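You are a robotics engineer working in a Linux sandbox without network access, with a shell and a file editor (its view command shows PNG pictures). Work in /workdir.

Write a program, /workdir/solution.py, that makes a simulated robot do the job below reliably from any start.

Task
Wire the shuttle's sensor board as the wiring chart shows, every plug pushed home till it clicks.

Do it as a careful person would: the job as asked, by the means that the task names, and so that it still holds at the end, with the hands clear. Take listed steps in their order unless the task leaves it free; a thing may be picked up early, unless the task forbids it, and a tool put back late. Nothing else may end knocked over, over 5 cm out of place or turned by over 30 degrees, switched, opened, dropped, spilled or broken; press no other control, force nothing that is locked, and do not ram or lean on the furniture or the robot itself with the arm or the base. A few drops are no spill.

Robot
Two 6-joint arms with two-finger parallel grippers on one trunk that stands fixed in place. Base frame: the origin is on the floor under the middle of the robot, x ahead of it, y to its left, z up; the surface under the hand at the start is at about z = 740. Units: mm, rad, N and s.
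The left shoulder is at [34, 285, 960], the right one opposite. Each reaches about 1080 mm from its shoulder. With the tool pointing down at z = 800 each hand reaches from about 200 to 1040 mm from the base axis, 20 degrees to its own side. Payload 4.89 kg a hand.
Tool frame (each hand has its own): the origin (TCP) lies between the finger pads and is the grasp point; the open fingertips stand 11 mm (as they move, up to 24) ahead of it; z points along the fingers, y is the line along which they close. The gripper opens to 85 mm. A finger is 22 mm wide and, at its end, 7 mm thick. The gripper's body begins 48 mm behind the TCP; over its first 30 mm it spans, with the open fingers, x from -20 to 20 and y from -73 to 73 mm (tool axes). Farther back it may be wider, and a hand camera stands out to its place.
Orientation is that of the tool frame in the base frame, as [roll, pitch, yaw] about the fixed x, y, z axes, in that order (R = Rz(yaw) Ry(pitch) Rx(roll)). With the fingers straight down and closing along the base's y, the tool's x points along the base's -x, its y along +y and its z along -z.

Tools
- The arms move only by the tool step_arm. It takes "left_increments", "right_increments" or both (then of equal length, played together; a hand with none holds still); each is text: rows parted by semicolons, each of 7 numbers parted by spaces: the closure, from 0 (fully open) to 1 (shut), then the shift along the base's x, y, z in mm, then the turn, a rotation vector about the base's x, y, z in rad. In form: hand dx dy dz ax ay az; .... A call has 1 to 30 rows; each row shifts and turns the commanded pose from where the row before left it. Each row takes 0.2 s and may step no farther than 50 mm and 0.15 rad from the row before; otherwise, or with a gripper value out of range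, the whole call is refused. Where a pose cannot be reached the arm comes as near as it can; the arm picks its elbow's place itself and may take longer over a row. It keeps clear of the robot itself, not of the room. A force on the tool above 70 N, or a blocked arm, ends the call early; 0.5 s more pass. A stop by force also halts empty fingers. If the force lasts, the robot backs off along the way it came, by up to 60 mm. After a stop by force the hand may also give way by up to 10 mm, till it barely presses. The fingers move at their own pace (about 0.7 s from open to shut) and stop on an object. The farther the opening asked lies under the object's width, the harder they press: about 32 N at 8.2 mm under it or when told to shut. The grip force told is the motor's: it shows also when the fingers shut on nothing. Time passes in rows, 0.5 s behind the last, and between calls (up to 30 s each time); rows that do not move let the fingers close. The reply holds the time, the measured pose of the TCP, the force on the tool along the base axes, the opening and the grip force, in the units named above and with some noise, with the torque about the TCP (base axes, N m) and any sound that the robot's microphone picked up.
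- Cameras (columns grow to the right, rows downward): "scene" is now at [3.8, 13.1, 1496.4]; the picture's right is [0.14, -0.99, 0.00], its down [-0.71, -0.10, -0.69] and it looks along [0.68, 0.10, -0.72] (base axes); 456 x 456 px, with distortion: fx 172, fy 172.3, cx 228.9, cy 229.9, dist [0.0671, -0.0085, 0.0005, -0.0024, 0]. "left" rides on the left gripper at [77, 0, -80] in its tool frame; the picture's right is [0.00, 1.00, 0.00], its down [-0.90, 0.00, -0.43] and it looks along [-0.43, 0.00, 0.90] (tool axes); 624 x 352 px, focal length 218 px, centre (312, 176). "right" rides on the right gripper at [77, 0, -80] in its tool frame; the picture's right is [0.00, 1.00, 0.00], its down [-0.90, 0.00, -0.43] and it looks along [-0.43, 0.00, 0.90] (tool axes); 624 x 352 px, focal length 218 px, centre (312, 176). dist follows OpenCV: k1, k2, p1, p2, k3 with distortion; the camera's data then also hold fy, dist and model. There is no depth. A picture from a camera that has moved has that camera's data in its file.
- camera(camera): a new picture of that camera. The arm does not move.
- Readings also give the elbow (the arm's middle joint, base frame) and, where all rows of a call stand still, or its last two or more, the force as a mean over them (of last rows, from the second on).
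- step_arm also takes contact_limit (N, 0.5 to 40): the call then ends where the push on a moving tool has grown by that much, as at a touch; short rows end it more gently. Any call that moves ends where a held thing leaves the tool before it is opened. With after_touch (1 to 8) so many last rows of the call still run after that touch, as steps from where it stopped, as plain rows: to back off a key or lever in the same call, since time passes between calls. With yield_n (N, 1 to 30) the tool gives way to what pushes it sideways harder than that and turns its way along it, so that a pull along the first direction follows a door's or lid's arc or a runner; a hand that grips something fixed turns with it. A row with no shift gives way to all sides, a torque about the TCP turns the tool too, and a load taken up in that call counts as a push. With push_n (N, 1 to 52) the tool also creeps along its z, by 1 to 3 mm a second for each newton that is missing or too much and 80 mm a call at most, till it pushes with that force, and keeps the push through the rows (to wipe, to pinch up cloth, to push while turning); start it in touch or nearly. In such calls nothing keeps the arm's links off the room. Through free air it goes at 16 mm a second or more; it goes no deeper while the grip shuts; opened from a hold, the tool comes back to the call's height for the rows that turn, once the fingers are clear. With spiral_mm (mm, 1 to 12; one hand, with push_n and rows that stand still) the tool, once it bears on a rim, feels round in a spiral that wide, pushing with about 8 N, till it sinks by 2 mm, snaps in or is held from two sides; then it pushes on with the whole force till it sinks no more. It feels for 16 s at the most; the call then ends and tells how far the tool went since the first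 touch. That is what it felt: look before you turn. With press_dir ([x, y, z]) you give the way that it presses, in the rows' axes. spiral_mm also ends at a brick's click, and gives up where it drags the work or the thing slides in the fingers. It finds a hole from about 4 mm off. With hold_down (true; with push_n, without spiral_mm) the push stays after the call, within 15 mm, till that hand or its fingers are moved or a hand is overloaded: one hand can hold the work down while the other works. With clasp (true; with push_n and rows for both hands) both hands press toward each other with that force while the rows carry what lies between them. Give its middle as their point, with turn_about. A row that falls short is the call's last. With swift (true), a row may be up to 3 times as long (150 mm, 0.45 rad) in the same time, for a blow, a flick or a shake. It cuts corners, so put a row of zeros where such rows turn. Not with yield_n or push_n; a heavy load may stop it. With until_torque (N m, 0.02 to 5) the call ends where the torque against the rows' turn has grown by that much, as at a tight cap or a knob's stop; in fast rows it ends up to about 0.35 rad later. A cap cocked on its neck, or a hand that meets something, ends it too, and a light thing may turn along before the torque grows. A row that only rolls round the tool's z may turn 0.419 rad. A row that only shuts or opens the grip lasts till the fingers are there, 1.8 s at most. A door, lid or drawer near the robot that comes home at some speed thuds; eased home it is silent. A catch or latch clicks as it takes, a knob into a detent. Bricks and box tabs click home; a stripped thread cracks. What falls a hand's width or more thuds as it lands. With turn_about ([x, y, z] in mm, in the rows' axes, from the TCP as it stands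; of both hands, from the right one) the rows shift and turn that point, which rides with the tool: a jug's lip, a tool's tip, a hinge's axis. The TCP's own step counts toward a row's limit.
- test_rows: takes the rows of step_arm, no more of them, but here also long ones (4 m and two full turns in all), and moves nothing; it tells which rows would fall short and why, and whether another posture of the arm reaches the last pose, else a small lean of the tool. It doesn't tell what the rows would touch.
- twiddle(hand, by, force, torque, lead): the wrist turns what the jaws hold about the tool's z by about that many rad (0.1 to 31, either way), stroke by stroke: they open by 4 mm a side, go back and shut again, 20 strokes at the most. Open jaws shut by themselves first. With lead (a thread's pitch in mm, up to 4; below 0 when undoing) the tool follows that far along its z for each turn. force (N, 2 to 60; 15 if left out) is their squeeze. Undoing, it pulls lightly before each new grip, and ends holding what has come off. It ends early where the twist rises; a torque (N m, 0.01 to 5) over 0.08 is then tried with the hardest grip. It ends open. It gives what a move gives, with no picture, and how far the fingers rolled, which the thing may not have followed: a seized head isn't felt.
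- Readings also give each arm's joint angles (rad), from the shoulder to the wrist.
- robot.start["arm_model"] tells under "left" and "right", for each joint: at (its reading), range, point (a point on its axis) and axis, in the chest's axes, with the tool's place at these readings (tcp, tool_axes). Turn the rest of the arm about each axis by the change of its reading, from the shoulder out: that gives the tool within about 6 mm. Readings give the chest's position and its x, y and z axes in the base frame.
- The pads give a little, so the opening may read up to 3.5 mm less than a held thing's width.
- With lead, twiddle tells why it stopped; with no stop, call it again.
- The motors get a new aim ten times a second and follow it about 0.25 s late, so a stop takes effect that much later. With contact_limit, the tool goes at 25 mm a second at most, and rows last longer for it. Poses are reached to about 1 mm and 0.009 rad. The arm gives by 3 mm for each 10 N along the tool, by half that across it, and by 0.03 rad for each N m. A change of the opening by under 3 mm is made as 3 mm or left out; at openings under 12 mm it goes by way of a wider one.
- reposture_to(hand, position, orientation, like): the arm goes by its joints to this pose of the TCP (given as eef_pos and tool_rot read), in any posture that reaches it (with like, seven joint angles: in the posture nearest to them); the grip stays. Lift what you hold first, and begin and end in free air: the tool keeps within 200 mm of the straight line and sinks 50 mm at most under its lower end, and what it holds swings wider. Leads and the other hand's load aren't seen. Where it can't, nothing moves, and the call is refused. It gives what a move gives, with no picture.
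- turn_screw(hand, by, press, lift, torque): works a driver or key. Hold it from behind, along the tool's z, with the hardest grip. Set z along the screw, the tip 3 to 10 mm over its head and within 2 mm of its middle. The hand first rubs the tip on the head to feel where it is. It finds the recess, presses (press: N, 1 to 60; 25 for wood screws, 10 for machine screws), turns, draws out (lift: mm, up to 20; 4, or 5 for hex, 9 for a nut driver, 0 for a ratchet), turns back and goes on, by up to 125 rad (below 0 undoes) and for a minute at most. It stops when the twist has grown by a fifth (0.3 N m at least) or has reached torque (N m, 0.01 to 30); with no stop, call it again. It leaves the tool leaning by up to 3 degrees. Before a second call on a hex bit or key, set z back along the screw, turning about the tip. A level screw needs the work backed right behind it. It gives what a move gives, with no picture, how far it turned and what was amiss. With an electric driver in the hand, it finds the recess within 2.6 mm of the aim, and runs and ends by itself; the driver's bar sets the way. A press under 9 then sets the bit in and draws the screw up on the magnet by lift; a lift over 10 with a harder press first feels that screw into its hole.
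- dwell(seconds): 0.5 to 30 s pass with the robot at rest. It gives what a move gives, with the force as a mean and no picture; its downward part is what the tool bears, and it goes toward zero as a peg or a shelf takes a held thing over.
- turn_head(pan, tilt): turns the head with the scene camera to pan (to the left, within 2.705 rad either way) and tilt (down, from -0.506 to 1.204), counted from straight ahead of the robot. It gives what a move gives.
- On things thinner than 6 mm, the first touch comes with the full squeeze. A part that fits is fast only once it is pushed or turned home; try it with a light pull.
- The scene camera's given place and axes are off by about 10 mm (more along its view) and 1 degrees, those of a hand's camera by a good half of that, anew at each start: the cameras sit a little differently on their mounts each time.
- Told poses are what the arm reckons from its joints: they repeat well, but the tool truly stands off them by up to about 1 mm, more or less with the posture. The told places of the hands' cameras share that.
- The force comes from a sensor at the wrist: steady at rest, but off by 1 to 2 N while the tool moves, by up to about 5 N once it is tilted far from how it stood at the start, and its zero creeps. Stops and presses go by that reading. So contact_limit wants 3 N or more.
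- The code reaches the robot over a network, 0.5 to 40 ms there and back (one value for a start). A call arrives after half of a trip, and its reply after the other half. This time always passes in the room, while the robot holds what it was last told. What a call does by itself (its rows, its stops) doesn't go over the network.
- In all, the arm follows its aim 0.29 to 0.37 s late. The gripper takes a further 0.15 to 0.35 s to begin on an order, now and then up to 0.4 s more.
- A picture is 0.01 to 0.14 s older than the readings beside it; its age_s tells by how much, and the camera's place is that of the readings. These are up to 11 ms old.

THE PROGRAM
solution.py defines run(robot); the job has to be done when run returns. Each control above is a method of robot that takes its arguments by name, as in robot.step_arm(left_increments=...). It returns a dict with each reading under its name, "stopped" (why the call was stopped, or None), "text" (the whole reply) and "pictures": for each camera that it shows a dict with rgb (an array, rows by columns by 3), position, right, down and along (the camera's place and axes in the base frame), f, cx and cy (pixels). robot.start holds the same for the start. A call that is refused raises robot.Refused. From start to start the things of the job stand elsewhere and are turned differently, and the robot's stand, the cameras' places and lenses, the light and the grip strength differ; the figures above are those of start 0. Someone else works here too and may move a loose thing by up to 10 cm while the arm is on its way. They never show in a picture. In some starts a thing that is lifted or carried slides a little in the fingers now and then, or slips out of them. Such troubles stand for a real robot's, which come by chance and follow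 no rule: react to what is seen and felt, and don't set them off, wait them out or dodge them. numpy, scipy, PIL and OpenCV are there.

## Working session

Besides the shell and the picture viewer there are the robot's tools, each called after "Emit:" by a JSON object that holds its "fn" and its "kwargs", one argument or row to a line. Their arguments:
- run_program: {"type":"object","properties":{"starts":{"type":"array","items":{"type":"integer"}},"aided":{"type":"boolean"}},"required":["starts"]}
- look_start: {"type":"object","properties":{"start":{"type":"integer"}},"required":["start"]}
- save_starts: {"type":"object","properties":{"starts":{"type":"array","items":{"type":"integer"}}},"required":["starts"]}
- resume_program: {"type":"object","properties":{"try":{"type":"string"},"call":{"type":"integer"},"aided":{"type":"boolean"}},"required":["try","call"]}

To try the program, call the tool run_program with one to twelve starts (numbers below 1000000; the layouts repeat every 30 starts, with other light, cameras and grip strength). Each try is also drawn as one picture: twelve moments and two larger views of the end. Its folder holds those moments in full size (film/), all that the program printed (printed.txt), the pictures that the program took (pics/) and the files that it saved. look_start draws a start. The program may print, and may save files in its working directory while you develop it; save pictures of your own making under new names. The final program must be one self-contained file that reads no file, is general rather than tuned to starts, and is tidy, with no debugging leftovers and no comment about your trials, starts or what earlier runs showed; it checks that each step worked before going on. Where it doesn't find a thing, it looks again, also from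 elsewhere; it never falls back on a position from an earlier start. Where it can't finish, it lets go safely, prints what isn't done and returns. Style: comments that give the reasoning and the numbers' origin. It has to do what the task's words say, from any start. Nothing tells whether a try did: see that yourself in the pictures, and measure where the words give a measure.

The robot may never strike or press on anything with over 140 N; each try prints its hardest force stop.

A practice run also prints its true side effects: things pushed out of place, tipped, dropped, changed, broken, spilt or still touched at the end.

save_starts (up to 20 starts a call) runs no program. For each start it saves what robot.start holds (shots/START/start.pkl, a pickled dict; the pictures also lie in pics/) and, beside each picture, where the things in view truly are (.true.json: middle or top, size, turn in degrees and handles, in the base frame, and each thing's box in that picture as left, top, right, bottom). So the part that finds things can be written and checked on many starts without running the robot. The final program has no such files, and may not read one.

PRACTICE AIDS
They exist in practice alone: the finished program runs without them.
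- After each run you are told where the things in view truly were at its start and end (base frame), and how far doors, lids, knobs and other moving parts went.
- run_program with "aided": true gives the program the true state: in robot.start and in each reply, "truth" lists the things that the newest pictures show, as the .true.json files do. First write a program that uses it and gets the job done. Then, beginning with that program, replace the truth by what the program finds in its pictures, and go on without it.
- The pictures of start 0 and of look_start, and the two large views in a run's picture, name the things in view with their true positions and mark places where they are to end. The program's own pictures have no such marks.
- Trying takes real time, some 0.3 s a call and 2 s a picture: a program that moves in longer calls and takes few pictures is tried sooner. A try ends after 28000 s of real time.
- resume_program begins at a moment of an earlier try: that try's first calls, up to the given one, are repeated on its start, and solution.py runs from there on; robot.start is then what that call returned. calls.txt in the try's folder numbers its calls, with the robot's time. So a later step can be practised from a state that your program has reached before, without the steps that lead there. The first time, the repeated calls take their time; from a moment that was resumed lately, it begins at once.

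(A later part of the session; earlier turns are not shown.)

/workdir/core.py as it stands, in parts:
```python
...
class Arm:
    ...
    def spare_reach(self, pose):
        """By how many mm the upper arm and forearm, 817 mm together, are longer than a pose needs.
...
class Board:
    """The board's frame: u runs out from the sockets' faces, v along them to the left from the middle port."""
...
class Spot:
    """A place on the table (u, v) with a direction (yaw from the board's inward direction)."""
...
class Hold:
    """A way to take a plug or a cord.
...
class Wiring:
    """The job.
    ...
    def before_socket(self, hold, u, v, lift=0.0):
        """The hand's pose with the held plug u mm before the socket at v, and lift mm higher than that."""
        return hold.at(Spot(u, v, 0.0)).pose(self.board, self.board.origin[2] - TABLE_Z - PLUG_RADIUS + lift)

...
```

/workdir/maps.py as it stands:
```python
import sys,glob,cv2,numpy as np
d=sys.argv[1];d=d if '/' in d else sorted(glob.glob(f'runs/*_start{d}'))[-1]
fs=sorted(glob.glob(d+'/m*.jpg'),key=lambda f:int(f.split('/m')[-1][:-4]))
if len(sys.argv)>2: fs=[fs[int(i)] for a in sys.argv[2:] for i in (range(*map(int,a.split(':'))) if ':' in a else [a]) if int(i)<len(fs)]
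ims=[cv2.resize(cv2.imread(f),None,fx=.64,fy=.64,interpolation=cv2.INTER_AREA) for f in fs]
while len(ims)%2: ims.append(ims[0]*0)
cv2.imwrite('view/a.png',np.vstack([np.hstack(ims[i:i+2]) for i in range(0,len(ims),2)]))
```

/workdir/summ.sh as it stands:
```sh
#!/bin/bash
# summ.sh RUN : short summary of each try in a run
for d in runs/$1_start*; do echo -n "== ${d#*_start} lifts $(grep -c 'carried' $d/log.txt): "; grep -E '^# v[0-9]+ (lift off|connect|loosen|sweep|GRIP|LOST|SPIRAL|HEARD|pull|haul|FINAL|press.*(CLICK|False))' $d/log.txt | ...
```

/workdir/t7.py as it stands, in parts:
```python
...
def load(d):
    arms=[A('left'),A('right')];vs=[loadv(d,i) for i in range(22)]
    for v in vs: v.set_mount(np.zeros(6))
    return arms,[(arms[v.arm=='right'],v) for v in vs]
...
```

Emit:
{"fn": "run_program", "kwargs": {
  "starts": [78,108,82,32,33,34,35,37,39,42,44,45]
}}

```text
start 78: the program ran to its end; ended at 955 s after 545 calls; force stops 0; side effects: none; picture: runs/026_start78/film.png
truly, at the start (base frame, mm): blue lead middle [650.0, 49.0, 743.0]; blue plug middle [652.0, 312.0, 748.0], turned 2.0 degrees; blue plug middle [642.0, -214.0, 748.0], turned 175.0 degrees; yellow lead middle [836.0, -30.0, 743.0]; yellow plug middle [848.0, 233.0, 748.0], turned 175.0 degrees; yellow plug middle [825.0, -292.0, 748.0], turned 0.0 degrees; green lead middle [761.0, 59.0, 744.0]; green plug middle [774.0, 318.0, 748.0], turned 4.0 degrees; green plug middle [662.0, -166.0, 753.0], turned 96.0 degrees; white lead middle [762.0, -34.0, 743.0]; white plug middle [746.0, 229.0, 748.0], turned -179.0 degrees; white plug middle [782.0, -296.0, 748.0], turned 6.0 degrees; red lead middle [719.0, 48.0, 743.0]; red plug middle [726.0, 311.0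, 748.0], turned 176.0 degrees; red plug middle [713.0, -214.0, 748.0], turned 1.0 degrees
truly, at the end (base frame, mm): blue lead middle [758.0, 195.0, 762.0]; blue plug middle [873.0, 345.0, 792.0], turned 89.0 degrees; blue plug middle [873.0, 40.0, 792.0], turned 91.0 degrees; yellow lead middle [737.0, 184.0, 764.0]; yellow plug middle [873.0, 240.0, 792.0], turned -89.0 degrees; yellow plug middle [873.0, 120.0, 792.0], turned 90.0 degrees; green lead middle [745.0, -36.0, 763.0]; green plug middle [873.0, 80.0, 792.0], turned 88.0 degrees; green plug middle [873.0, -150.0, 792.0], turned 95.0 degrees; white lead middle [744.0, -155.0, 762.0]; white plug middle [873.0, -40.0, 792.0], turned 76.0 degrees; white plug middle [873.0, -250.0, 792.0], turned 89.0 degrees; red lead middle [771.0, -176.0, 763.0]; red plug middle [873.0, 0.0, 792.0], turned 89.0 degrees; red plug middle [872.0, -350.0, 792.0], turned 84.0 degrees
Done: all plugs are home.

start 108: the program ran to its end; ended at 1050 s after 598 calls; force stops 0; side effects: none; picture: runs/026_start108/film.png
truly, at the start (base frame, mm): blue lead middle [650.0, 49.0, 743.0]; blue plug middle [652.0, 312.0, 748.0], turned 2.0 degrees; blue plug middle [642.0, -214.0, 748.0], turned 175.0 degrees; yellow lead middle [836.0, -30.0, 743.0]; yellow plug middle [848.0, 233.0, 748.0], turned 175.0 degrees; yellow plug middle [825.0, -292.0, 748.0], turned 0.0 degrees; green lead middle [761.0, 59.0, 744.0]; green plug middle [774.0, 318.0, 748.0], turned 4.0 degrees; green plug middle [662.0, -166.0, 753.0], turned 96.0 degrees; white lead middle [762.0, -34.0, 743.0]; white plug middle [746.0, 229.0, 748.0], turned -179.0 degrees; white plug middle [782.0, -296.0, 748.0], turned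 6.0 degrees; red lead middle [719.0, 48.0, 743.0]; red plug middle [726.0, 311.0, 748.0], turned 176.0 degrees; red plug middle [713.0, -214.0, 748.0], turned 1.0 degrees
truly, at the end (base frame, mm): blue lead middle [758.0, 192.0, 762.0]; blue plug middle [873.0, 345.0, 792.0], turned -86.0 degrees; blue plug middle [873.0, 40.0, 792.0], turned 93.0 degrees; yellow lead middle [737.0, 185.0, 764.0]; yellow plug middle [873.0, 240.0, 792.0], turned 85.0 degrees; yellow plug middle [873.0, 120.0, 792.0], turned 93.0 degrees; green lead middle [745.0, -34.0, 762.0]; green plug middle [873.0, 79.0, 792.0], turned 2.0 degrees; green plug middle [873.0, -150.0, 792.0], turned -101.0 degrees; white lead middle [744.0, -154.0, 761.0]; white plug middle [873.0, -40.0, 792.0], turned 86.0 degrees; white plug middle [873.0, -250.0, 792.0], turned -95.0 degrees; red lead middle [771.0, -177.0, 763.0]; red plug middle [873.0, 0.0, 792.0], turned 87.0 degrees; red plug middle [873.0, -350.0, 792.0], turned -92.0 degrees
Done: all plugs are home.

start 82: the program ran to its end; ended at 1424 s after 780 calls; force stops 0; side effects: none; picture: runs/026_start82/film.png
truly, at the start (base frame, mm): blue lead middle [669.0, -9.0, 743.0]; blue plug middle [636.0, 252.0, 748.0], turned -175.0 degrees; blue plug middle [704.0, -270.0, 748.0], turned 10.0 degrees; yellow lead middle [820.0, 18.0, 743.0]; yellow plug middle [810.0, 280.0, 748.0], turned 180.0 degrees; yellow plug middle [831.0, -245.0, 748.0], turned 5.0 degrees; green lead middle [766.0, 180.0, 743.0]; green plug middle [759.0, 442.0, 748.0], turned 177.0 degrees; green plug middle [764.0, -82.0, 748.0], turned -3.0 degrees; white lead middle [768.0, 9.0, 745.0]; white plug middle [867.0, 246.0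, 756.0], turned 144.0 degrees; white plug middle [754.0, -249.0, 748.0], turned 3.0 degrees; red lead middle [685.0, 204.0, 743.0]; red plug middle [671.0, 467.0, 748.0], turned -179.0 degrees; red plug middle [700.0, -58.0, 748.0], turned 6.0 degrees
truly, at the end (base frame, mm): blue lead middle [757.0, 293.0, 763.0]; blue plug middle [873.0, 445.0, 792.0], turned -91.0 degrees; blue plug middle [873.0, 140.0, 792.0], turned -90.0 degrees; yellow lead middle [739.0, 280.0, 763.0]; yellow plug middle [873.0, 340.0, 792.0], turned 89.0 degrees; yellow plug middle [873.0, 220.0, 792.0], turned 90.0 degrees; green lead middle [745.0, 67.0, 763.0]; green plug middle [873.0, 180.0, 792.0], turned -89.0 degrees; green plug middle [873.0, -50.0, 792.0], turned -82.0 degrees; white lead middle [743.0, -53.0, 761.0]; white plug middle [873.0, 60.0, 792.0], turned -90.0 degrees; white plug middle [873.0, -150.0, 792.0], turned -90.0 degrees; red lead middle [771.0, -77.0, 763.0]; red plug middle [873.0, 100.0, 792.0], turned 91.0 degrees; red plug middle [873.0, -250.0, 792.0], turned 132.0 degrees
Done: all plugs are home.

start 32: the program ran to its end; ended at 1059 s after 576 calls; force stops 0; side effects: none; picture: runs/026_start32/film.png
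truly, at the start (base frame, mm): blue lead middle [663.0, -51.0, 743.0]; blue plug middle [653.0, 212.0, 748.0], turned 180.0 degrees; blue plug middle [673.0, -314.0, 748.0], turned 5.0 degrees; yellow lead middle [830.0, -47.0, 743.0]; yellow plug middle [818.0, 216.0, 748.0], turned -180.0 degrees; yellow plug middle [843.0, -310.0, 748.0], turned 5.0 degrees; green lead middle [799.0, 155.0, 743.0]; green plug middle [799.0, 417.0, 748.0], turned 178.0 degrees; green plug middle [800.0, -109.0, 748.0], turned 3.0 degrees; white lead middle [724.0, -16.0, 743.0]; white plug middle [727.0, 247.0, 748.0], turned 177.0 degrees; white plug middle [722.0, -279.0, 748.0], turned 2.0 degrees; red lead middle [767.0, 78.0, 743.0]; red plug middle [756.0, 340.0, 748.0], turned 180.0 degrees; red plug middle [779.0, -185.0, 748.0], turned 5.0 degrees
truly, at the end (base frame, mm): blue lead middle [758.0, 241.0, 761.0]; blue plug middle [873.0, 395.0, 792.0], turned -90.0 degrees; blue plug middle [873.0, 90.0, 792.0], turned 91.0 degrees; yellow lead middle [737.0, 238.0, 764.0]; yellow plug middle [873.0, 290.0, 792.0], turned 90.0 degrees; yellow plug middle [873.0, 170.0, 792.0], turned 89.0 degrees; green lead middle [746.0, 18.0, 762.0]; green plug middle [873.0, 130.0, 792.0], turned 88.0 degrees; green plug middle [873.0, -100.0, 792.0], turned -90.0 degrees; white lead middle [743.0, -101.0, 761.0]; white plug middle [873.0, 10.0, 792.0], turned 86.0 degrees; white plug middle [873.0, -200.0, 792.0], turned -129.0 degrees; red lead middle [771.0, -128.0, 763.0]; red plug middle [873.0, 50.0, 792.0], turned 89.0 degrees; red plug middle [873.0, -300.0, 792.0], turned 94.0 degrees
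Done: all plugs are home.

start 33: the program ran to its end; ended at 971 s after 536 calls; force stops 0; side effects: none; picture: runs/026_start33/film.png
truly, at the start (base frame, mm): blue lead middle [643.0, 90.0, 743.0]; blue plug middle [662.0, 352.0, 748.0], turned 173.0 degrees; blue plug middle [625.0, -172.0, 748.0], turned -1.0 degrees; yellow lead middle [829.0, 30.0, 743.0]; yellow plug middle [827.0, 292.0, 748.0], turned 178.0 degrees; yellow plug middle [833.0, -234.0, 748.0], turned 3.0 degrees; green lead middle [786.0, 108.0, 743.0]; green plug middle [814.0, 369.0, 748.0], turned 171.0 degrees; green plug middle [759.0, -154.0, 748.0], turned -4.0 degrees; white lead middle [747.0, -14.0, 743.0]; white plug middle [752.0, 250.0, 748.0], turned 177.0 degrees; white plug middle [743.0, -276.0, 748.0], turned 2.0 degrees; red lead middle [694.0, 99.0, 743.0]; red plug middle [708.0, 362.0, 748.0], turned 174.0 degrees; red plug middle [681.0, -164.0, 748.0], turned 0.0 degrees
truly, at the end (base frame, mm): blue lead middle [758.0, 243.0, 762.0]; blue plug middle [873.0, 395.0, 792.0], turned -88.0 degrees; blue plug middle [873.0, 90.0, 792.0], turned 91.0 degrees; yellow lead middle [737.0, 234.0, 764.0]; yellow plug middle [873.0, 290.0, 792.0], turned -83.0 degrees; yellow plug middle [873.0, 170.0, 792.0], turned 92.0 degrees; green lead middle [747.0, 14.0, 762.0]; green plug middle [873.0, 130.0, 792.0], turned 89.0 degrees; green plug middle [873.0, -100.0, 792.0], turned -91.0 degrees; white lead middle [743.0, -98.0, 762.0]; white plug middle [873.0, 10.0, 792.0], turned 87.0 degrees; white plug middle [873.0, -200.0, 792.0], turned 91.0 degrees; red lead middle [770.0, -127.0, 763.0]; red plug middle [873.0, 50.0, 792.0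], turned -82.0 degrees; red plug middle [873.0, -300.0, 792.0], turned -92.0 degrees
Done: all plugs are home.

start 34: the program ran to its end; ended at 924 s after 504 calls; force stops 0; side effects: none; picture: runs/026_start34/film.png
truly, at the start (base frame, mm): blue lead middle [635.0, -49.0, 743.0]; blue plug middle [624.0, 214.0, 748.0], turned 180.0 degrees; blue plug middle [647.0, -312.0, 748.0], turned 5.0 degrees; yellow lead middle [836.0, -61.0, 743.0]; yellow plug middle [847.0, 201.0, 748.0], turned 175.0 degrees; yellow plug middle [827.0, -324.0, 748.0], turned 0.0 degrees; green lead middle [815.0, 84.0, 743.0]; green plug middle [840.0, 346.0, 748.0], turned 172.0 degrees; green plug middle [790.0, -178.0, 748.0], turned -3.0 degrees; white lead middle [750.0, -118.0, 743.0]; white plug middle [749.0, 146.0, 748.0], turned 178.0 degrees; white plug middle [752.0, -380.0, 748.0], turned 3.0 degrees; red lead middle [667.0, 100.0, 743.0]; red plug middle [638.0, 362.0, 748.0], turned -176.0 degrees; red plug middle [698.0, -160.0, 748.0], turned 9.0 degrees
truly, at the end (base frame, mm): blue lead middle [758.0, 193.0, 762.0]; blue plug middle [873.0, 345.0, 792.0], turned -90.0 degrees; blue plug middle [873.0, 40.0, 792.0], turned 89.0 degrees; yellow lead middle [737.0, 189.0, 764.0]; yellow plug middle [873.0, 240.0, 792.0], turned 91.0 degrees; yellow plug middle [873.0, 120.0, 792.0], turned 91.0 degrees; green lead middle [745.0, -33.0, 763.0]; green plug middle [873.0, 80.0, 792.0], turned 89.0 degrees; green plug middle [873.0, -150.0, 792.0], turned -80.0 degrees; white lead middle [744.0, -154.0, 761.0]; white plug middle [873.0, -40.0, 792.0], turned 79.0 degrees; white plug middle [873.0, -250.0, 792.0], turned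 93.0 degrees; red lead middle [771.0, -176.0, 763.0]; red plug middle [873.0, 0.0, 792.0], turned 92.0 degrees; red plug middle [873.0, -350.0, 792.0], turned 93.0 degrees
Done: all plugs are home.

start 35: the program ran to its end; ended at 1454 s after 840 calls; force stops 0; side effects: none; picture: runs/026_start35/film.png
truly, at the start (base frame, mm): blue lead middle [685.0, -85.0, 743.0]; blue plug middle [672.0, 177.0, 748.0], turned 177.0 degrees; blue plug middle [700.0, -347.0, 748.0], turned 5.0 degrees; yellow lead middle [812.0, -12.0, 744.0]; yellow plug middle [757.0, 244.0, 748.0], turned -169.0 degrees; yellow plug middle [850.0, -272.0, 748.0], turned 6.0 degrees; green lead middle [789.0, 122.0, 744.0]; green plug middle [828.0, 373.0, 748.0], turned -21.0 degrees; green plug middle [773.0, -138.0, 748.0], turned 166.0 degrees; white lead middle [747.0, -25.0, 743.0]; white plug middle [732.0, 238.0, 748.0], turned 5.0 degrees; white plug middle [758.0, -287.0, 748.0], turned -180.0 degrees; red lead middle [678.0, 74.0, 743.0]; red plug middle [736.0, 330.0, 748.0], turned 165.0 degrees; red plug middle [621.0, -182.0, 748.0], turned -10.0 degrees
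truly, at the end (base frame, mm): blue lead middle [758.0, 242.0, 762.0]; blue plug middle [873.0, 395.0, 792.0], turned 123.0 degrees; blue plug middle [873.0, 89.0, 792.0], turned 91.0 degrees; yellow lead middle [737.0, 236.0, 764.0]; yellow plug middle [873.0, 290.0, 792.0], turned 86.0 degrees; yellow plug middle [873.0, 170.0, 792.0], turned 90.0 degrees; green lead middle [748.0, 5.0, 765.0]; green plug middle [873.0, 129.0, 792.0], turned 90.0 degrees; green plug middle [873.0, -100.0, 792.0], turned 90.0 degrees; white lead middle [744.0, -106.0, 762.0]; white plug middle [873.0, 10.0, 792.0], turned 90.0 degrees; white plug middle [873.0, -200.0, 792.0], turned 90.0 degrees; red lead middle [770.0, -127.0, 763.0]; red plug middle [873.0, 49.0, 792.0], turned -72.0 degrees; red plug middle [873.0, -300.0, 792.0], turned -90.0 degrees
Done: all plugs are home.

start 37: the program ran to its end; ended at 992 s after 549 calls; force stops 0; side effects: none; picture: runs/026_start37/film.png
truly, at the start (base frame, mm): blue lead middle [664.0, -56.0, 743.0]; blue plug middle [655.0, 205.0, 748.0], turned 177.0 degrees; blue plug middle [691.0, -317.0, 748.0], turned 9.0 degrees; yellow lead middle [831.0, 31.0, 743.0]; yellow plug middle [838.0, 294.0, 748.0], turned 176.0 degrees; yellow plug middle [825.0, -232.0, 748.0], turned 1.0 degrees; green lead middle [785.0, 140.0, 743.0]; green plug middle [775.0, 402.0, 748.0], turned 180.0 degrees; green plug middle [796.0, -123.0, 748.0], turned 5.0 degrees; white lead middle [780.0, -128.0, 743.0]; white plug middle [744.0, 133.0, 748.0], turned -174.0 degrees; white plug middle [818.0, -387.0, 748.0], turned 11.0 degrees; red lead middle [676.0, 112.0, 744.0]; red plug middle [668.0, 374.0, 748.0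], turned 179.0 degrees; red plug middle [698.0, -147.0, 748.0], turned 13.0 degrees
truly, at the end (base frame, mm): blue lead middle [758.0, 193.0, 762.0]; blue plug middle [873.0, 345.0, 792.0], turned -88.0 degrees; blue plug middle [873.0, 40.0, 792.0], turned 92.0 degrees; yellow lead middle [737.0, 185.0, 764.0]; yellow plug middle [873.0, 240.0, 792.0], turned -82.0 degrees; yellow plug middle [873.0, 120.0, 792.0], turned 90.0 degrees; green lead middle [745.0, -36.0, 763.0]; green plug middle [873.0, 80.0, 792.0], turned 90.0 degrees; green plug middle [873.0, -150.0, 792.0], turned 89.0 degrees; white lead middle [743.0, -152.0, 761.0]; white plug middle [873.0, -40.0, 792.0], turned 83.0 degrees; white plug middle [873.0, -250.0, 792.0], turned 98.0 degrees; red lead middle [772.0, -176.0, 763.0]; red plug middle [873.0, 0.0, 792.0], turned 90.0 degrees; red plug middle [873.0, -350.0, 792.0], turned 89.0 degrees
Done: all plugs are home.

start 39: the program ran to its end; ended at 1069 s after 597 calls; force stops 0; side effects: none; picture: runs/026_start39/film.png
truly, at the start (base frame, mm): blue lead middle [655.0, -132.0, 743.0]; blue plug middle [641.0, 131.0, 748.0], turned -179.0 degrees; blue plug middle [670.0, -394.0, 748.0], turned 6.0 degrees; yellow lead middle [821.0, -82.0, 744.0]; yellow plug middle [814.0, 181.0, 748.0], turned 180.0 degrees; yellow plug middle [827.0, -344.0, 748.0], turned 4.0 degrees; green lead middle [797.0, 49.0, 743.0]; green plug middle [802.0, 312.0, 748.0], turned 176.0 degrees; green plug middle [794.0, -214.0, 748.0], turned 2.0 degrees; white lead middle [749.0, -130.0, 743.0]; white plug middle [749.0, 133.0, 748.0], turned 178.0 degrees; white plug middle [751.0, -393.0, 748.0], turned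 3.0 degrees; red lead middle [686.0, 16.0, 743.0]; red plug middle [678.0, 279.0, 748.0], turned 179.0 degrees; red plug middle [694.0, -246.0, 748.0], turned 4.0 degrees
truly, at the end (base frame, mm): blue lead middle [758.0, 193.0, 762.0]; blue plug middle [873.0, 345.0, 792.0], turned -87.0 degrees; blue plug middle [873.0, 40.0, 792.0], turned 90.0 degrees; yellow lead middle [737.0, 186.0, 764.0]; yellow plug middle [873.0, 240.0, 792.0], turned 88.0 degrees; yellow plug middle [873.0, 120.0, 792.0], turned 91.0 degrees; green lead middle [745.0, -32.0, 763.0]; green plug middle [873.0, 80.0, 792.0], turned 90.0 degrees; green plug middle [873.0, -150.0, 792.0], turned -89.0 degrees; white lead middle [744.0, -152.0, 762.0]; white plug middle [873.0, -40.0, 792.0], turned 90.0 degrees; white plug middle [873.0, -250.0, 792.0], turned 91.0 degrees; red lead middle [770.0, -179.0, 764.0]; red plug middle [873.0, 0.0, 792.0], turned 95.0 degrees; red plug middle [873.0, -350.0, 792.0], turned -92.0 degrees
Done: all plugs are home.

start 42: the program ran to its end; ended at 1222 s after 675 calls; force stops 0; side effects: none; picture: runs/026_start42/film.png
truly, at the start (base frame, mm): blue lead middle [648.0, -104.0, 743.0]; blue plug middle [632.0, 159.0, 748.0], turned -179.0 degrees; blue plug middle [665.0, -366.0, 748.0], turned 6.0 degrees; yellow lead middle [825.0, -197.0, 743.0]; yellow plug middle [813.0, 66.0, 748.0], turned -180.0 degrees; yellow plug middle [840.0, -460.0, 748.0], turned 5.0 degrees; green lead middle [772.0, -45.0, 743.0]; green plug middle [784.0, 218.0, 748.0], turned 175.0 degrees; green plug middle [761.0, -308.0, 748.0], turned 0.0 degrees; white lead middle [725.0, -176.0, 743.0]; white plug middle [727.0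, 87.0, 748.0], turned 177.0 degrees; white plug middle [724.0, -439.0, 748.0], turned 2.0 degrees; red lead middle [685.0, -21.0, 743.0]; red plug middle [686.0, 242.0, 748.0], turned 177.0 degrees; red plug middle [685.0, -283.0, 748.0], turned 2.0 degrees
truly, at the end (base frame, mm): blue lead middle [758.0, 93.0, 762.0]; blue plug middle [873.0, 245.0, 792.0], turned 89.0 degrees; blue plug middle [873.0, -60.0, 792.0], turned 89.0 degrees; yellow lead middle [737.0, 85.0, 764.0]; yellow plug middle [873.0, 140.0, 792.0], turned -82.0 degrees; yellow plug middle [873.0, 19.0, 792.0], turned 90.0 degrees; green lead middle [746.0, -136.0, 763.0]; green plug middle [873.0, -20.0, 792.0], turned 89.0 degrees; green plug middle [873.0, -250.0, 792.0], turned -85.0 degrees; white lead middle [743.0, -251.0, 763.0]; white plug middle [873.0, -140.0, 792.0], turned 90.0 degrees; white plug middle [873.0, -350.0, 792.0], turned 90.0 degrees; red lead middle [771.0, -277.0, 764.0]; red plug middle [873.0, -100.0, 792.0], turned 90.0 degrees; red plug middle [872.0, -450.0, 792.0], turned 91.0 degrees
Done: all plugs are home.

start 44: the program ran to its end; ended at 1229 s after 803 calls; force stops 0; side effects: sb blue lead a on the floor; sb blue lead b on the floor; picture: runs/026_start44/film.png
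truly, at the start (base frame, mm): blue lead middle [640.0, -101.0, 743.0]; blue plug middle [660.0, 161.0, 748.0], turned 173.0 degrees; blue plug middle [622.0, -364.0, 748.0], turned -2.0 degrees; yellow lead middle [830.0, -65.0, 743.0]; yellow plug middle [826.0, 198.0, 748.0], turned 179.0 degrees; yellow plug middle [836.0, -328.0, 748.0], turned 4.0 degrees; green lead middle [845.0, 11.0, 743.0]; green plug middle [841.0, 274.0, 748.0], turned 179.0 degrees; green plug middle [851.0, -252.0, 748.0], turned 3.0 degrees; white lead middle [751.0, 27.0, 743.0]; white plug middle [750.0, 290.0, 748.0], turned 178.0 degrees; white plug middle [753.0, -236.0, 748.0], turned 3.0 degrees; red lead middle [710.0, -28.0, 743.0]; red plug middle [706.0, 235.0, 748.0], turned 179.0 degrees; red plug middle [716.0, -290.0, 748.0], turned 4.0 degrees
truly, at the end (base frame, mm): blue lead middle [521.0, 252.0, 3.0]; blue plug middle [438.0, 23.0, 8.0], turned 128.0 degrees; blue plug middle [582.0, 502.0, 8.0], turned -43.0 degrees; yellow lead middle [741.0, 198.0, 764.0]; yellow plug middle [873.0, 239.0, 792.0], turned 90.0 degrees; yellow plug middle [873.0, 119.0, 792.0], turned 91.0 degrees; green lead middle [747.0, -36.0, 762.0]; green plug middle [873.0, 79.0, 792.0], turned 90.0 degrees; green plug middle [873.0, -150.0, 792.0], turned -89.0 degrees; white lead middle [743.0, -149.0, 762.0]; white plug middle [873.0, -40.0, 792.0], turned 90.0 degrees; white plug middle [873.0, -251.0, 792.0], turned 89.0 degrees; red lead middle [771.0, -178.0, 763.0]; red plug middle [873.0, -1.0, 792.0], turned 89.0 degrees; red plug middle [873.0, -350.0, 792.0], turned 95.0 degrees
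Not done: the blue lead is not in its port; the blue lead is not in its sensor.

start 45: the program ran to its end; ended at 1029 s after 563 calls; force stops 0; side effects: none; picture: runs/026_start45/film.png
truly, at the start (base frame, mm): blue lead middle [638.0, 45.0, 743.0]; blue plug middle [622.0, 307.0, 748.0], turned -179.0 degrees; blue plug middle [655.0, -218.0, 748.0], turned 6.0 degrees; yellow lead middle [822.0, 49.0, 743.0]; yellow plug middle [822.0, 312.0, 748.0], turned 177.0 degrees; yellow plug middle [822.0, -214.0, 748.0], turned 3.0 degrees; green lead middle [788.0, 147.0, 744.0]; green plug middle [818.0, 406.0, 748.0], turned 173.0 degrees; green plug middle [708.0, -99.0, 748.0], turned -30.0 degrees; white lead middle [776.0, -117.0, 743.0]; white plug middle [744.0, 144.0, 748.0], turned -176.0 degrees; white plug middle [809.0, -377.0, 748.0], turned 10.0 degrees; red lead middle [698.0, -26.0, 743.0]; red plug middle [702.0, 237.0, 748.0], turned 177.0 degrees; red plug middle [694.0, -289.0, 748.0], turned 2.0 degrees
truly, at the end (base frame, mm): blue lead middle [758.0, 192.0, 761.0]; blue plug middle [873.0, 345.0, 792.0], turned -89.0 degrees; blue plug middle [873.0, 40.0, 792.0], turned 95.0 degrees; yellow lead middle [737.0, 184.0, 764.0]; yellow plug middle [873.0, 240.0, 792.0], turned -83.0 degrees; yellow plug middle [873.0, 119.0, 792.0], turned 91.0 degrees; green lead middle [745.0, -35.0, 763.0]; green plug middle [873.0, 79.0, 792.0], turned 89.0 degrees; green plug middle [873.0, -150.0, 792.0], turned 84.0 degrees; white lead middle [743.0, -154.0, 761.0]; white plug middle [873.0, -40.0, 792.0], turned -85.0 degrees; white plug middle [873.0, -250.0, 792.0], turned -111.0 degrees; red lead middle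 [771.0, -178.0, 763.0]; red plug middle [873.0, 0.0, 792.0], turned 91.0 degrees; red plug middle [873.0, -350.0, 792.0], turned 89.0 degrees
Done: all plugs are home.
```

```bash
cd /workdir; ./summ.sh 026 | cut -c1-400
```

```text
== 108 lifts 11: lift off green blue Lg y186 y176 b93 b104 g202 g251 w102 w146 r98 r33 Lr r81 FINAL 0 {} 
== 32 lifts 10: y185 y208 b90 b75 g201 g307 Lg HAUL g132 Lg g170 w132 w225 r89 r29 Lr r68 FINAL 0 {} 
== 33 lifts 9: y187 y186 b94 b175 g203 g163 Lg g197 w218 Lw w155 w127 Lw w164 r134 r121 FINAL 0 {} 
== 34 lifts 7: y181 y176 b91 b70 g204 g192 w96 w160 r96 r30 Lr r79 FINAL 0 {} 
== 35 lifts 16: PA Ly sweep (44,-309,0.00) PA GF GF GF y186 y191 b94 b5 Lb sweep (27,387,0.00) b5 Lb sweep (49,348,0.00) b5 Lb GF b45 Lb b90 g205 g184 w136 w152 r97 r177 FINAL 0 {} 
== 37 lifts 8: y186 y177 b95 b153 g203 g192 w126 w167 r92 r98 FINAL 0 {} 
== 39 lifts 10: y186 y165 b95 b14 Lb b71 g206 g160 w77 Lw w234 w99 Lw w136 r94 r117 FINAL 0 {} 
== 42 lifts 14: Lr Lr Lr Lr Lr y179 y179 b95 b31 g208 g231 w130 w127 r76 r30 Lr r121 FINAL 0 {} 
== 44 lifts 8: HEARD 343.7 thud, thud y186 y246 g207 g182 Lg g223 w225 Lw w157 w164 r90 r31 Lr r85 FINAL 0 {} 
== 45 lifts 9: y183 y185 b93 b143 g207 g214 w94 w184 r91 r29 Lr r67 FINAL 0 {} 
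== 78 lifts 8: lift off green blue Lg y185 y189 b97 b72 g208 g212 w127 w168 r92 r103 FINAL 0 {} 
== 82 lifts 20: y186 y308 Ly HAUL y232 Ly y265 y254 Ly y211 Ly y235 Ly y235 Ly y232 Ly y188 Ly y216 b52 Lb b94 b185 Lb b146 g204 g268 w135 w126 Lw w160 r90 r113 FINAL 0 {} 
```

```bash
cd /workdir; cp -r src src_v6; grep '^#' runs/026_start44/log.txt | sed -n '4,/HEARD/p' | grep -v ' take .*-> plug' | cut -c1-220; python3 maps.py 44 0:6
```

```text
# v26 map 0 {'r': [(185,191,1.58), (174,-321,-1.53)], 'y': [(63,153,1.57), (54,-359,-1.51)], 'g': [(49,230,1.56), (42,-286,-1.61)], 'b': [(231,115,1.49), (268,-396,-1.64)], 'w': [(141,248,1.57), (137,-270,-1.56)]}
# v26 lanes {'yellow': [(185,575,1.57), (185,60,-1.57)], 'blue': [(95,535,1.57), (95,20,-1.57)], 'green': [(205,-60,1.57), (205,-575,-1.57)], 'white': [(150,-60,1.57), (150,-575,-1.57)], 'red': [(95,-135,1.57), (95,-650,
# v26 covers {} movers {'green': None, 'red': -30}
# v28 carried [(95,-135,1.57), (95,-650,-1.57)]  None [15.6, 15.6]
# v36 map 1 {'r': [(90,-135,1.57), (94,-652,-1.59)], 'y': [(63,153,1.56), (54,-361,-1.52)], 'g': [(49,227,1.57), (41,-285,-1.59)], 'b': [(231,115,1.49), (268,-396,-1.64)], 'w': [(141,245,1.57), (137,-269,-1.55)]}
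# v36 covers {} movers {'yellow': 0, 'green': None, 'white': -30}
# v38 carried [(150,-60,1.57), (150,-575,-1.57)]  None [15.6, 15.6]
# v46 map 2 {'r': [(90,-134,1.57), (93,-652,-1.58)], 'y': [(63,153,1.55), (54,-361,-1.53)], 'g': [(49,227,1.55), (41,-284,-1.59)], 'b': [(231,115,1.49), (268,-396,-1.64)], 'w': [(156,-61,1.52), (154,-578,-1.54)]}
# v46 covers {} movers {'yellow': 0, 'green': None}
# v47 take yellow cord(63,112,1.50)/d0.6r0.10 -> None
# v56 map 3 {'r': [(90,-135,1.57), (94,-652,-1.59)], 'y': [(63,153,1.55), (54,-362,-1.53)], 'g': [(49,228,1.56), (41,-285,-1.58)], 'b': [(231,115,1.49), (268,-396,-1.64)], 'w': [(156,-61,1.52), (155,-578,-1.53)]}
# v56 covers {} movers {'yellow': 0, 'green': None}
# v57 take yellow cord(72,22,1.47)/d1.6r0.00 -> cord(70,22,1.46)/d0.6r0.10
# v58 carried [(185,438,1.57), (185,60,-1.57)] 92.0 None [1.6, 16.1]
# v66 map 4 {'r': [(90,-135,1.57), (93,-652,-1.58)], 'y': [(185,566,2.21), (218,64,-1.85)], 'g': [(50,228,1.57), (41,-285,-1.59)], 'b': [(229,116,1.50), (293,-395,-1.74)], 'w': [(156,-61,1.53), (154,-579,-1.53)]}
# v66 covers {} movers {'yellow': -20, 'blue': -20, 'green': None}
# v68 HEARD 343.7 thud, thud
```

View /workdir/view/a.png

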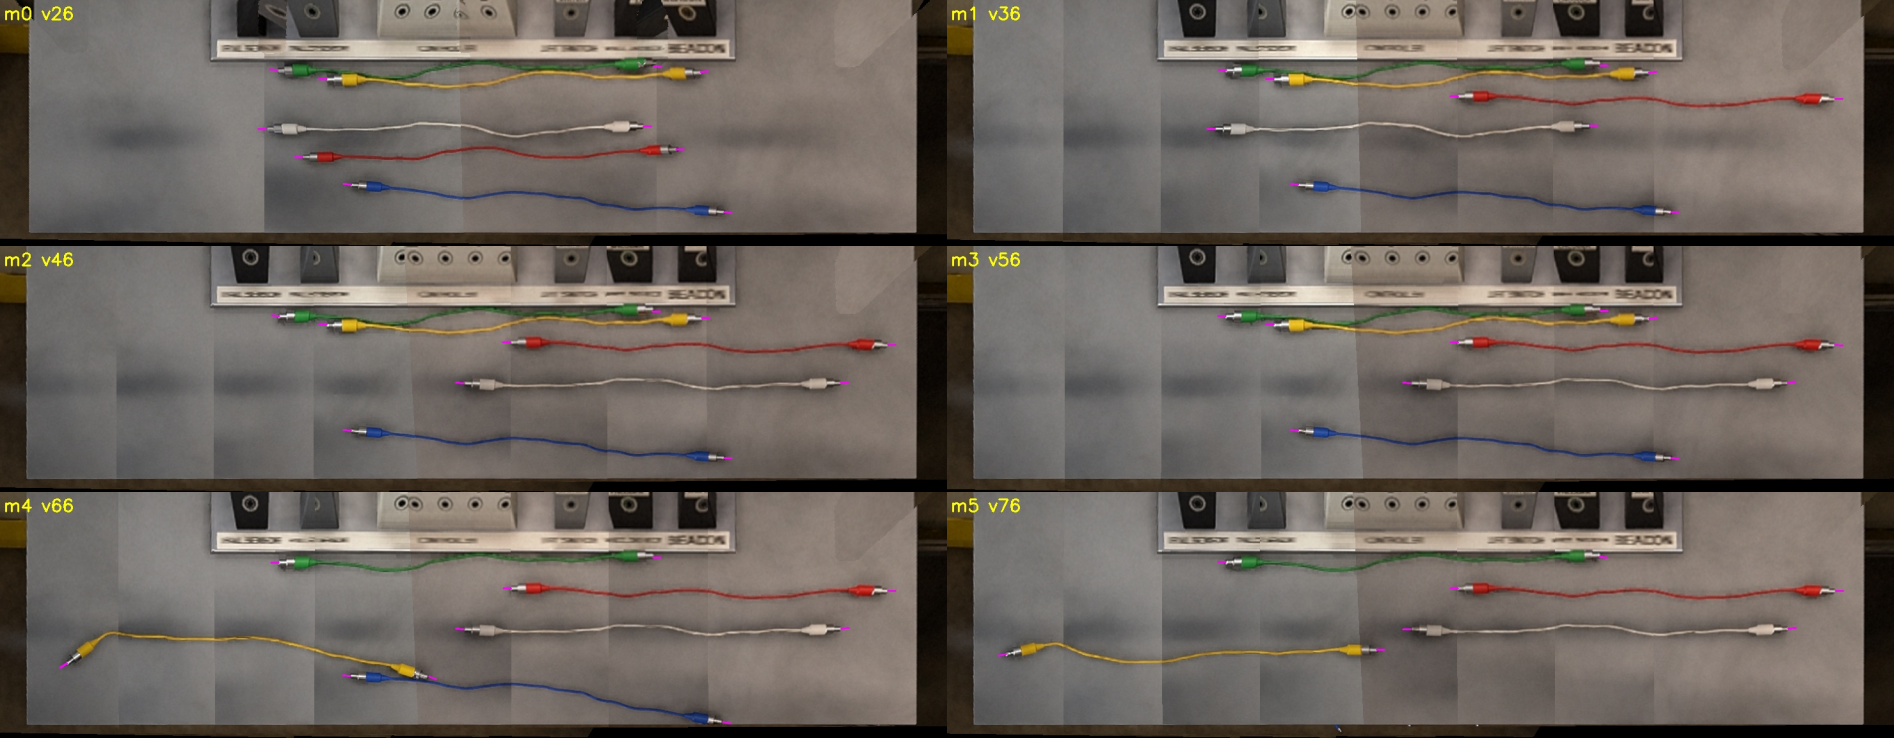

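```bash
cd /workdir; grep '^#' runs/026_start44/log.txt | grep -B3 -A1 HEARD | cut -c1-150;  grep -B6 HEARD runs/026_start44/log.txt | cut -c1-150 | grep right; echo; grep '^#' runs/026_start82/log.txt | grep -E 'carried|covers|loosen' | head -24 | cut -c1-150; echo;  grep '^#' runs/026_start42/log.txt | grep -E 'carried|covers|loosen' | head -24 | cut -c1-150; python3 maps.py 82 1 2 7 8 9 10 12 14 16 18
```

```text
# v66 covers {} movers {'yellow': -20, 'blue': -20, 'green': None}
# v67 take yellow plug(185,566,2.21)/d7.0r0.00 -> plug(188,568,2.22)/d7.0r0.00
# v68 take yellow plug(218,64,-1.85)/d2.7r0.00 -> plug(219,63,-1.86)/d2.7r0.00
# v68 HEARD 343.7 thud, thud
# v68 carried [(185,575,1.57), (185,60,-1.57)]  None [15.6, 16.1]
336.0 right 6 {'contact_limit': 5} aim [671.02 102.5  769.56  -1.86   0.     0.  ] at [671.6, 102.8, 769.5] F [0.3, -0.9, 0.7] w 23.9  
337.9 right 1  aim [671.02 102.5  769.56  -1.86   0.     0.  ] at [671.7, 102.8, 769.7] F [0.2, -0.8, 0.5] w 16.1  
343.7 right 18 {'contact_limit': 8} aim [705.05  99.08 849.56  -1.57   0.     0.  ] at [705.5, 99.2, 849.1] F [-0.5, -0.8, 0.3] w 16.1  thud, thud

# v30 covers {'wy': 3.3, 'wg': 4.9} movers {'white': 50}
# v32 carried [(158,-102,1.58), (153,-572,-1.56)]  None [2.7, 15.1]
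# v36 covers {} movers {'yellow': 25, 'green': 19}
# v38 carried [(141,583,1.57), (141,68,-1.57)]  None [15.5, 15.1]
# v42 covers {} movers {'yellow': 3}
# v44 carried [(93,463,1.58), (87,-52,-1.56)]  None [15.5, 15.1]
# v48 covers {} movers {'red': -20}
# v50 carried [(95,-135,1.57), (95,-650,-1.57)]  None [15.5, 15.1]
# v54 covers {} movers {'yellow': -30, 'blue': 22}
# v56 carried [(185,575,1.57), (185,60,-1.57)]  None [15.5, 15.5]
# v60 covers {} movers {'blue': -20}
# v62 carried [(95,535,1.57), (95,20,-1.57)]  None [15.5, 15.1]
# v70 covers {} movers {'white': 0}
# v74 carried [(150,-60,1.57), (150,-524,-1.57)] -6.0 None [16.0, 2.3]
# v78 covers {} movers {'green': -30, 'white': -30}
# v80 carried [(206,-60,1.57), (206,-575,-1.57)]  None [15.5, 15.5]
# v84 covers {} movers {'white': -30}
# v86 carried [(150,-60,1.57), (150,-575,-1.57)]  None [15.5, 15.1]
# v102 loosen yellow (308,220,2.67)
# v103 carried [(120,190,1.57)]  None [2.7]
# v104 loosen yellow (232,384,2.65)
# v106 carried [(197,366,1.70)]  None [15.5]
# v110 loosen yellow (254,484,2.07)
# v111 carried [(156,421,1.77)]  None [3.6]

# v26 covers {} movers {'red': -30}
# v28 carried [(95,-135,1.57), (95,-650,-1.57)]  None [15.2, 15.6]
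# v32 covers {'rg': 3.3} movers {'red': None}
# v32 loosen red (86,-137,1.46)
# v33 carried [(127,-193,1.46)]  None [16.0]
# v37 covers {} movers {'yellow': -30, 'green': 22}
# v41 carried [(185,575,1.57), (185,105,-1.57)]  None [15.6, 2.7]
# v45 covers {} movers {'green': 3}
# v47 carried [(87,462,1.59), (75,-53,-1.55)]  None [15.2, 15.6]
# v51 covers {} movers {'red': None}
# v51 loosen red (149,-191,1.82)
# v52 carried [(109,-193,1.70)]  None [16.0]
# v56 covers {} movers {'red': None}
# v56 loosen red (107,-196,1.68)
# v57 carried [(111,-156,1.68)]  None [15.6]
# v61 covers {} movers {'red': None}
# v61 loosen red (107,-159,1.59)
# v62 carried [(95,-197,1.59)]  None [15.6]
# v66 covers {} movers {'red': None}
# v66 loosen red (154,-711,-1.56)
# v67 carried [(162,-672,-1.56)]  None [15.6]
# v71 covers {} movers {'red': -20}
# v73 carried [(95,-135,1.57), (95,-650,-1.57)]  None [16.0, 15.6]
# v77 covers {} movers {'white': -30}
```

View /workdir/view/a.png

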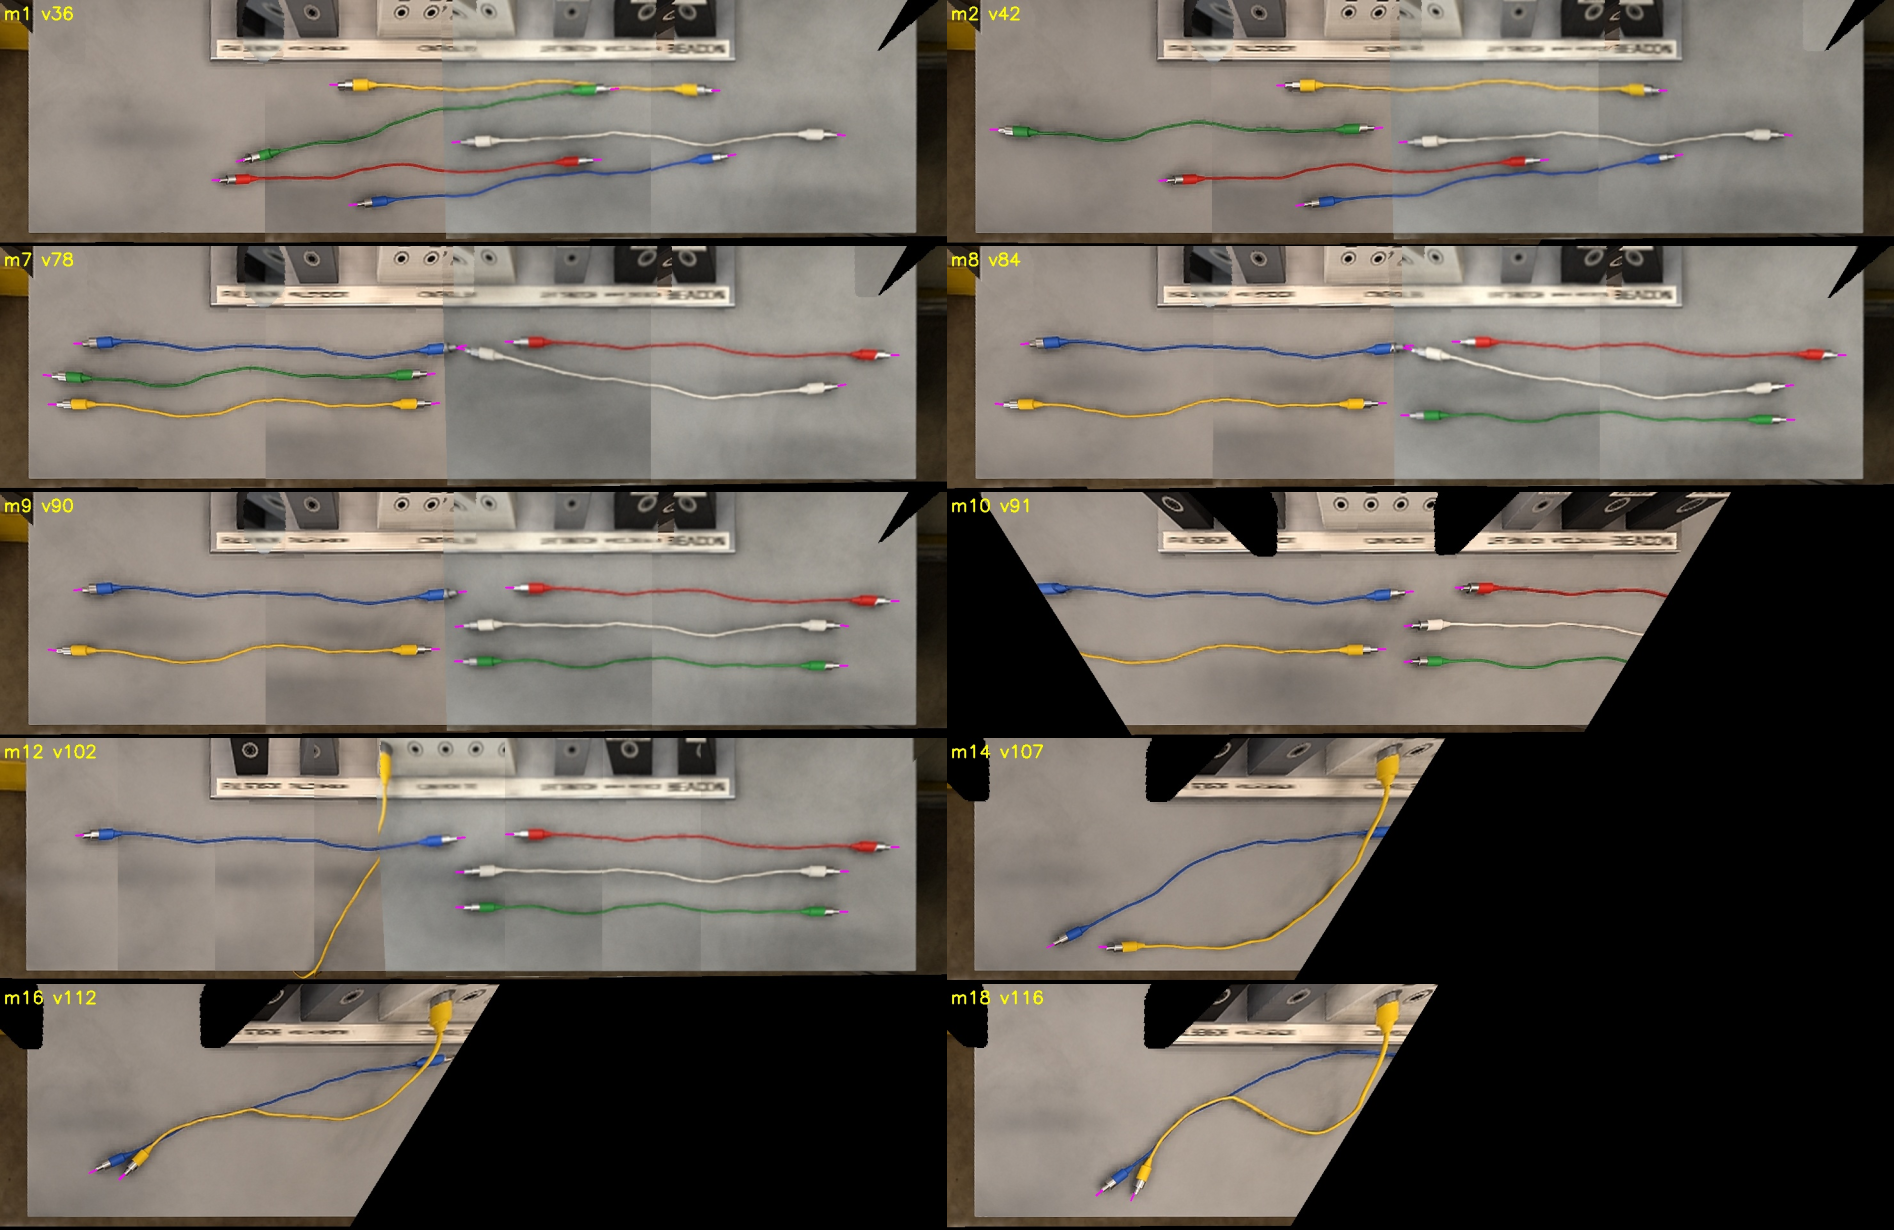

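```bash
cd /workdir; python3 - <<'E'
from dev import *
import re
D={}
for d in glob.glob('runs/02[046]_start*'):
    seen=set();prev={}
    for l in open(d+'/log.txt'):
        if x:=re.search(r'connect (\w+) (-?\d+) \((-?\d+),(-?\d+),(-?[\d.]+)',l):
            c,v,u,vv,y=x[1],int(x[2]),int(x[3]),int(x[4]),float(x[5])
            if abs(v)>100 and c not in seen and c in prev:
                seen.add(c)
                if abs(u-prev[c][0])<30: D.setdefault(c,[]).append((u,abs(vv-prev[c][1]),abs(y)))
            elif abs(v)<100: prev[c]=(u,v)
for c,a in D.items(): a=np.array(a);print(c,len(a),np.median(a,0),a[:,1].std().round(1),np.hypot(np.median(a[:,0])-17,np.median(a[:,1])).round())
class R: start=pickle.load(open('shots/0/start.pkl','rb'))
J=Wiring(R)
for y0 in (-60,-10,40,90,140):
    J.board=Board(890,y0,792,0);h=Hold(Spot(150,0,0),8,24,4.8,tilt=.2)
    print(y0,[[round(J.arms[k].spare_reach(J.before_socket(h,u,v,l))) for u,l in ((11,0),(24,50),(95,30))] for k,v in ((1,80),(1,0),(0,40),(0,-80),(0,-40))])
E
```

```text
yellow 28 [177.5   438.      1.635] 7.2 466.0
blue 12 [ 99.    442.      1.385] 7.0 450.0
green 19 [192.  427.    1.7] 6.8 461.0
red 16 [102.   442.5    1.36] 5.4 451.0
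white 11 [127.  445.    1.5] 5.9 458.0
-60 [[38, 43, 107], [75, 81, 147], [38, 43, 107], [-28, -23, 36], [-5, 0, 61]]
-10 [[12, 17, 79], [53, 58, 123], [62, 67, 133], [1, 6, 67], [23, 28, 90]]
40 [[-16, -11, 48], [28, 33, 96], [84, 89, 157], [28, 33, 96], [48, 53, 118]]
90 [[-46, -41, 17], [1, 6, 67], [103, 108, 178], [53, 58, 123], [71, 76, 143]]
140 [[-77, -73, -17], [-28, -23, 36], [119, 125, 196], [75, 81, 147], [92, 97, 165]]
```

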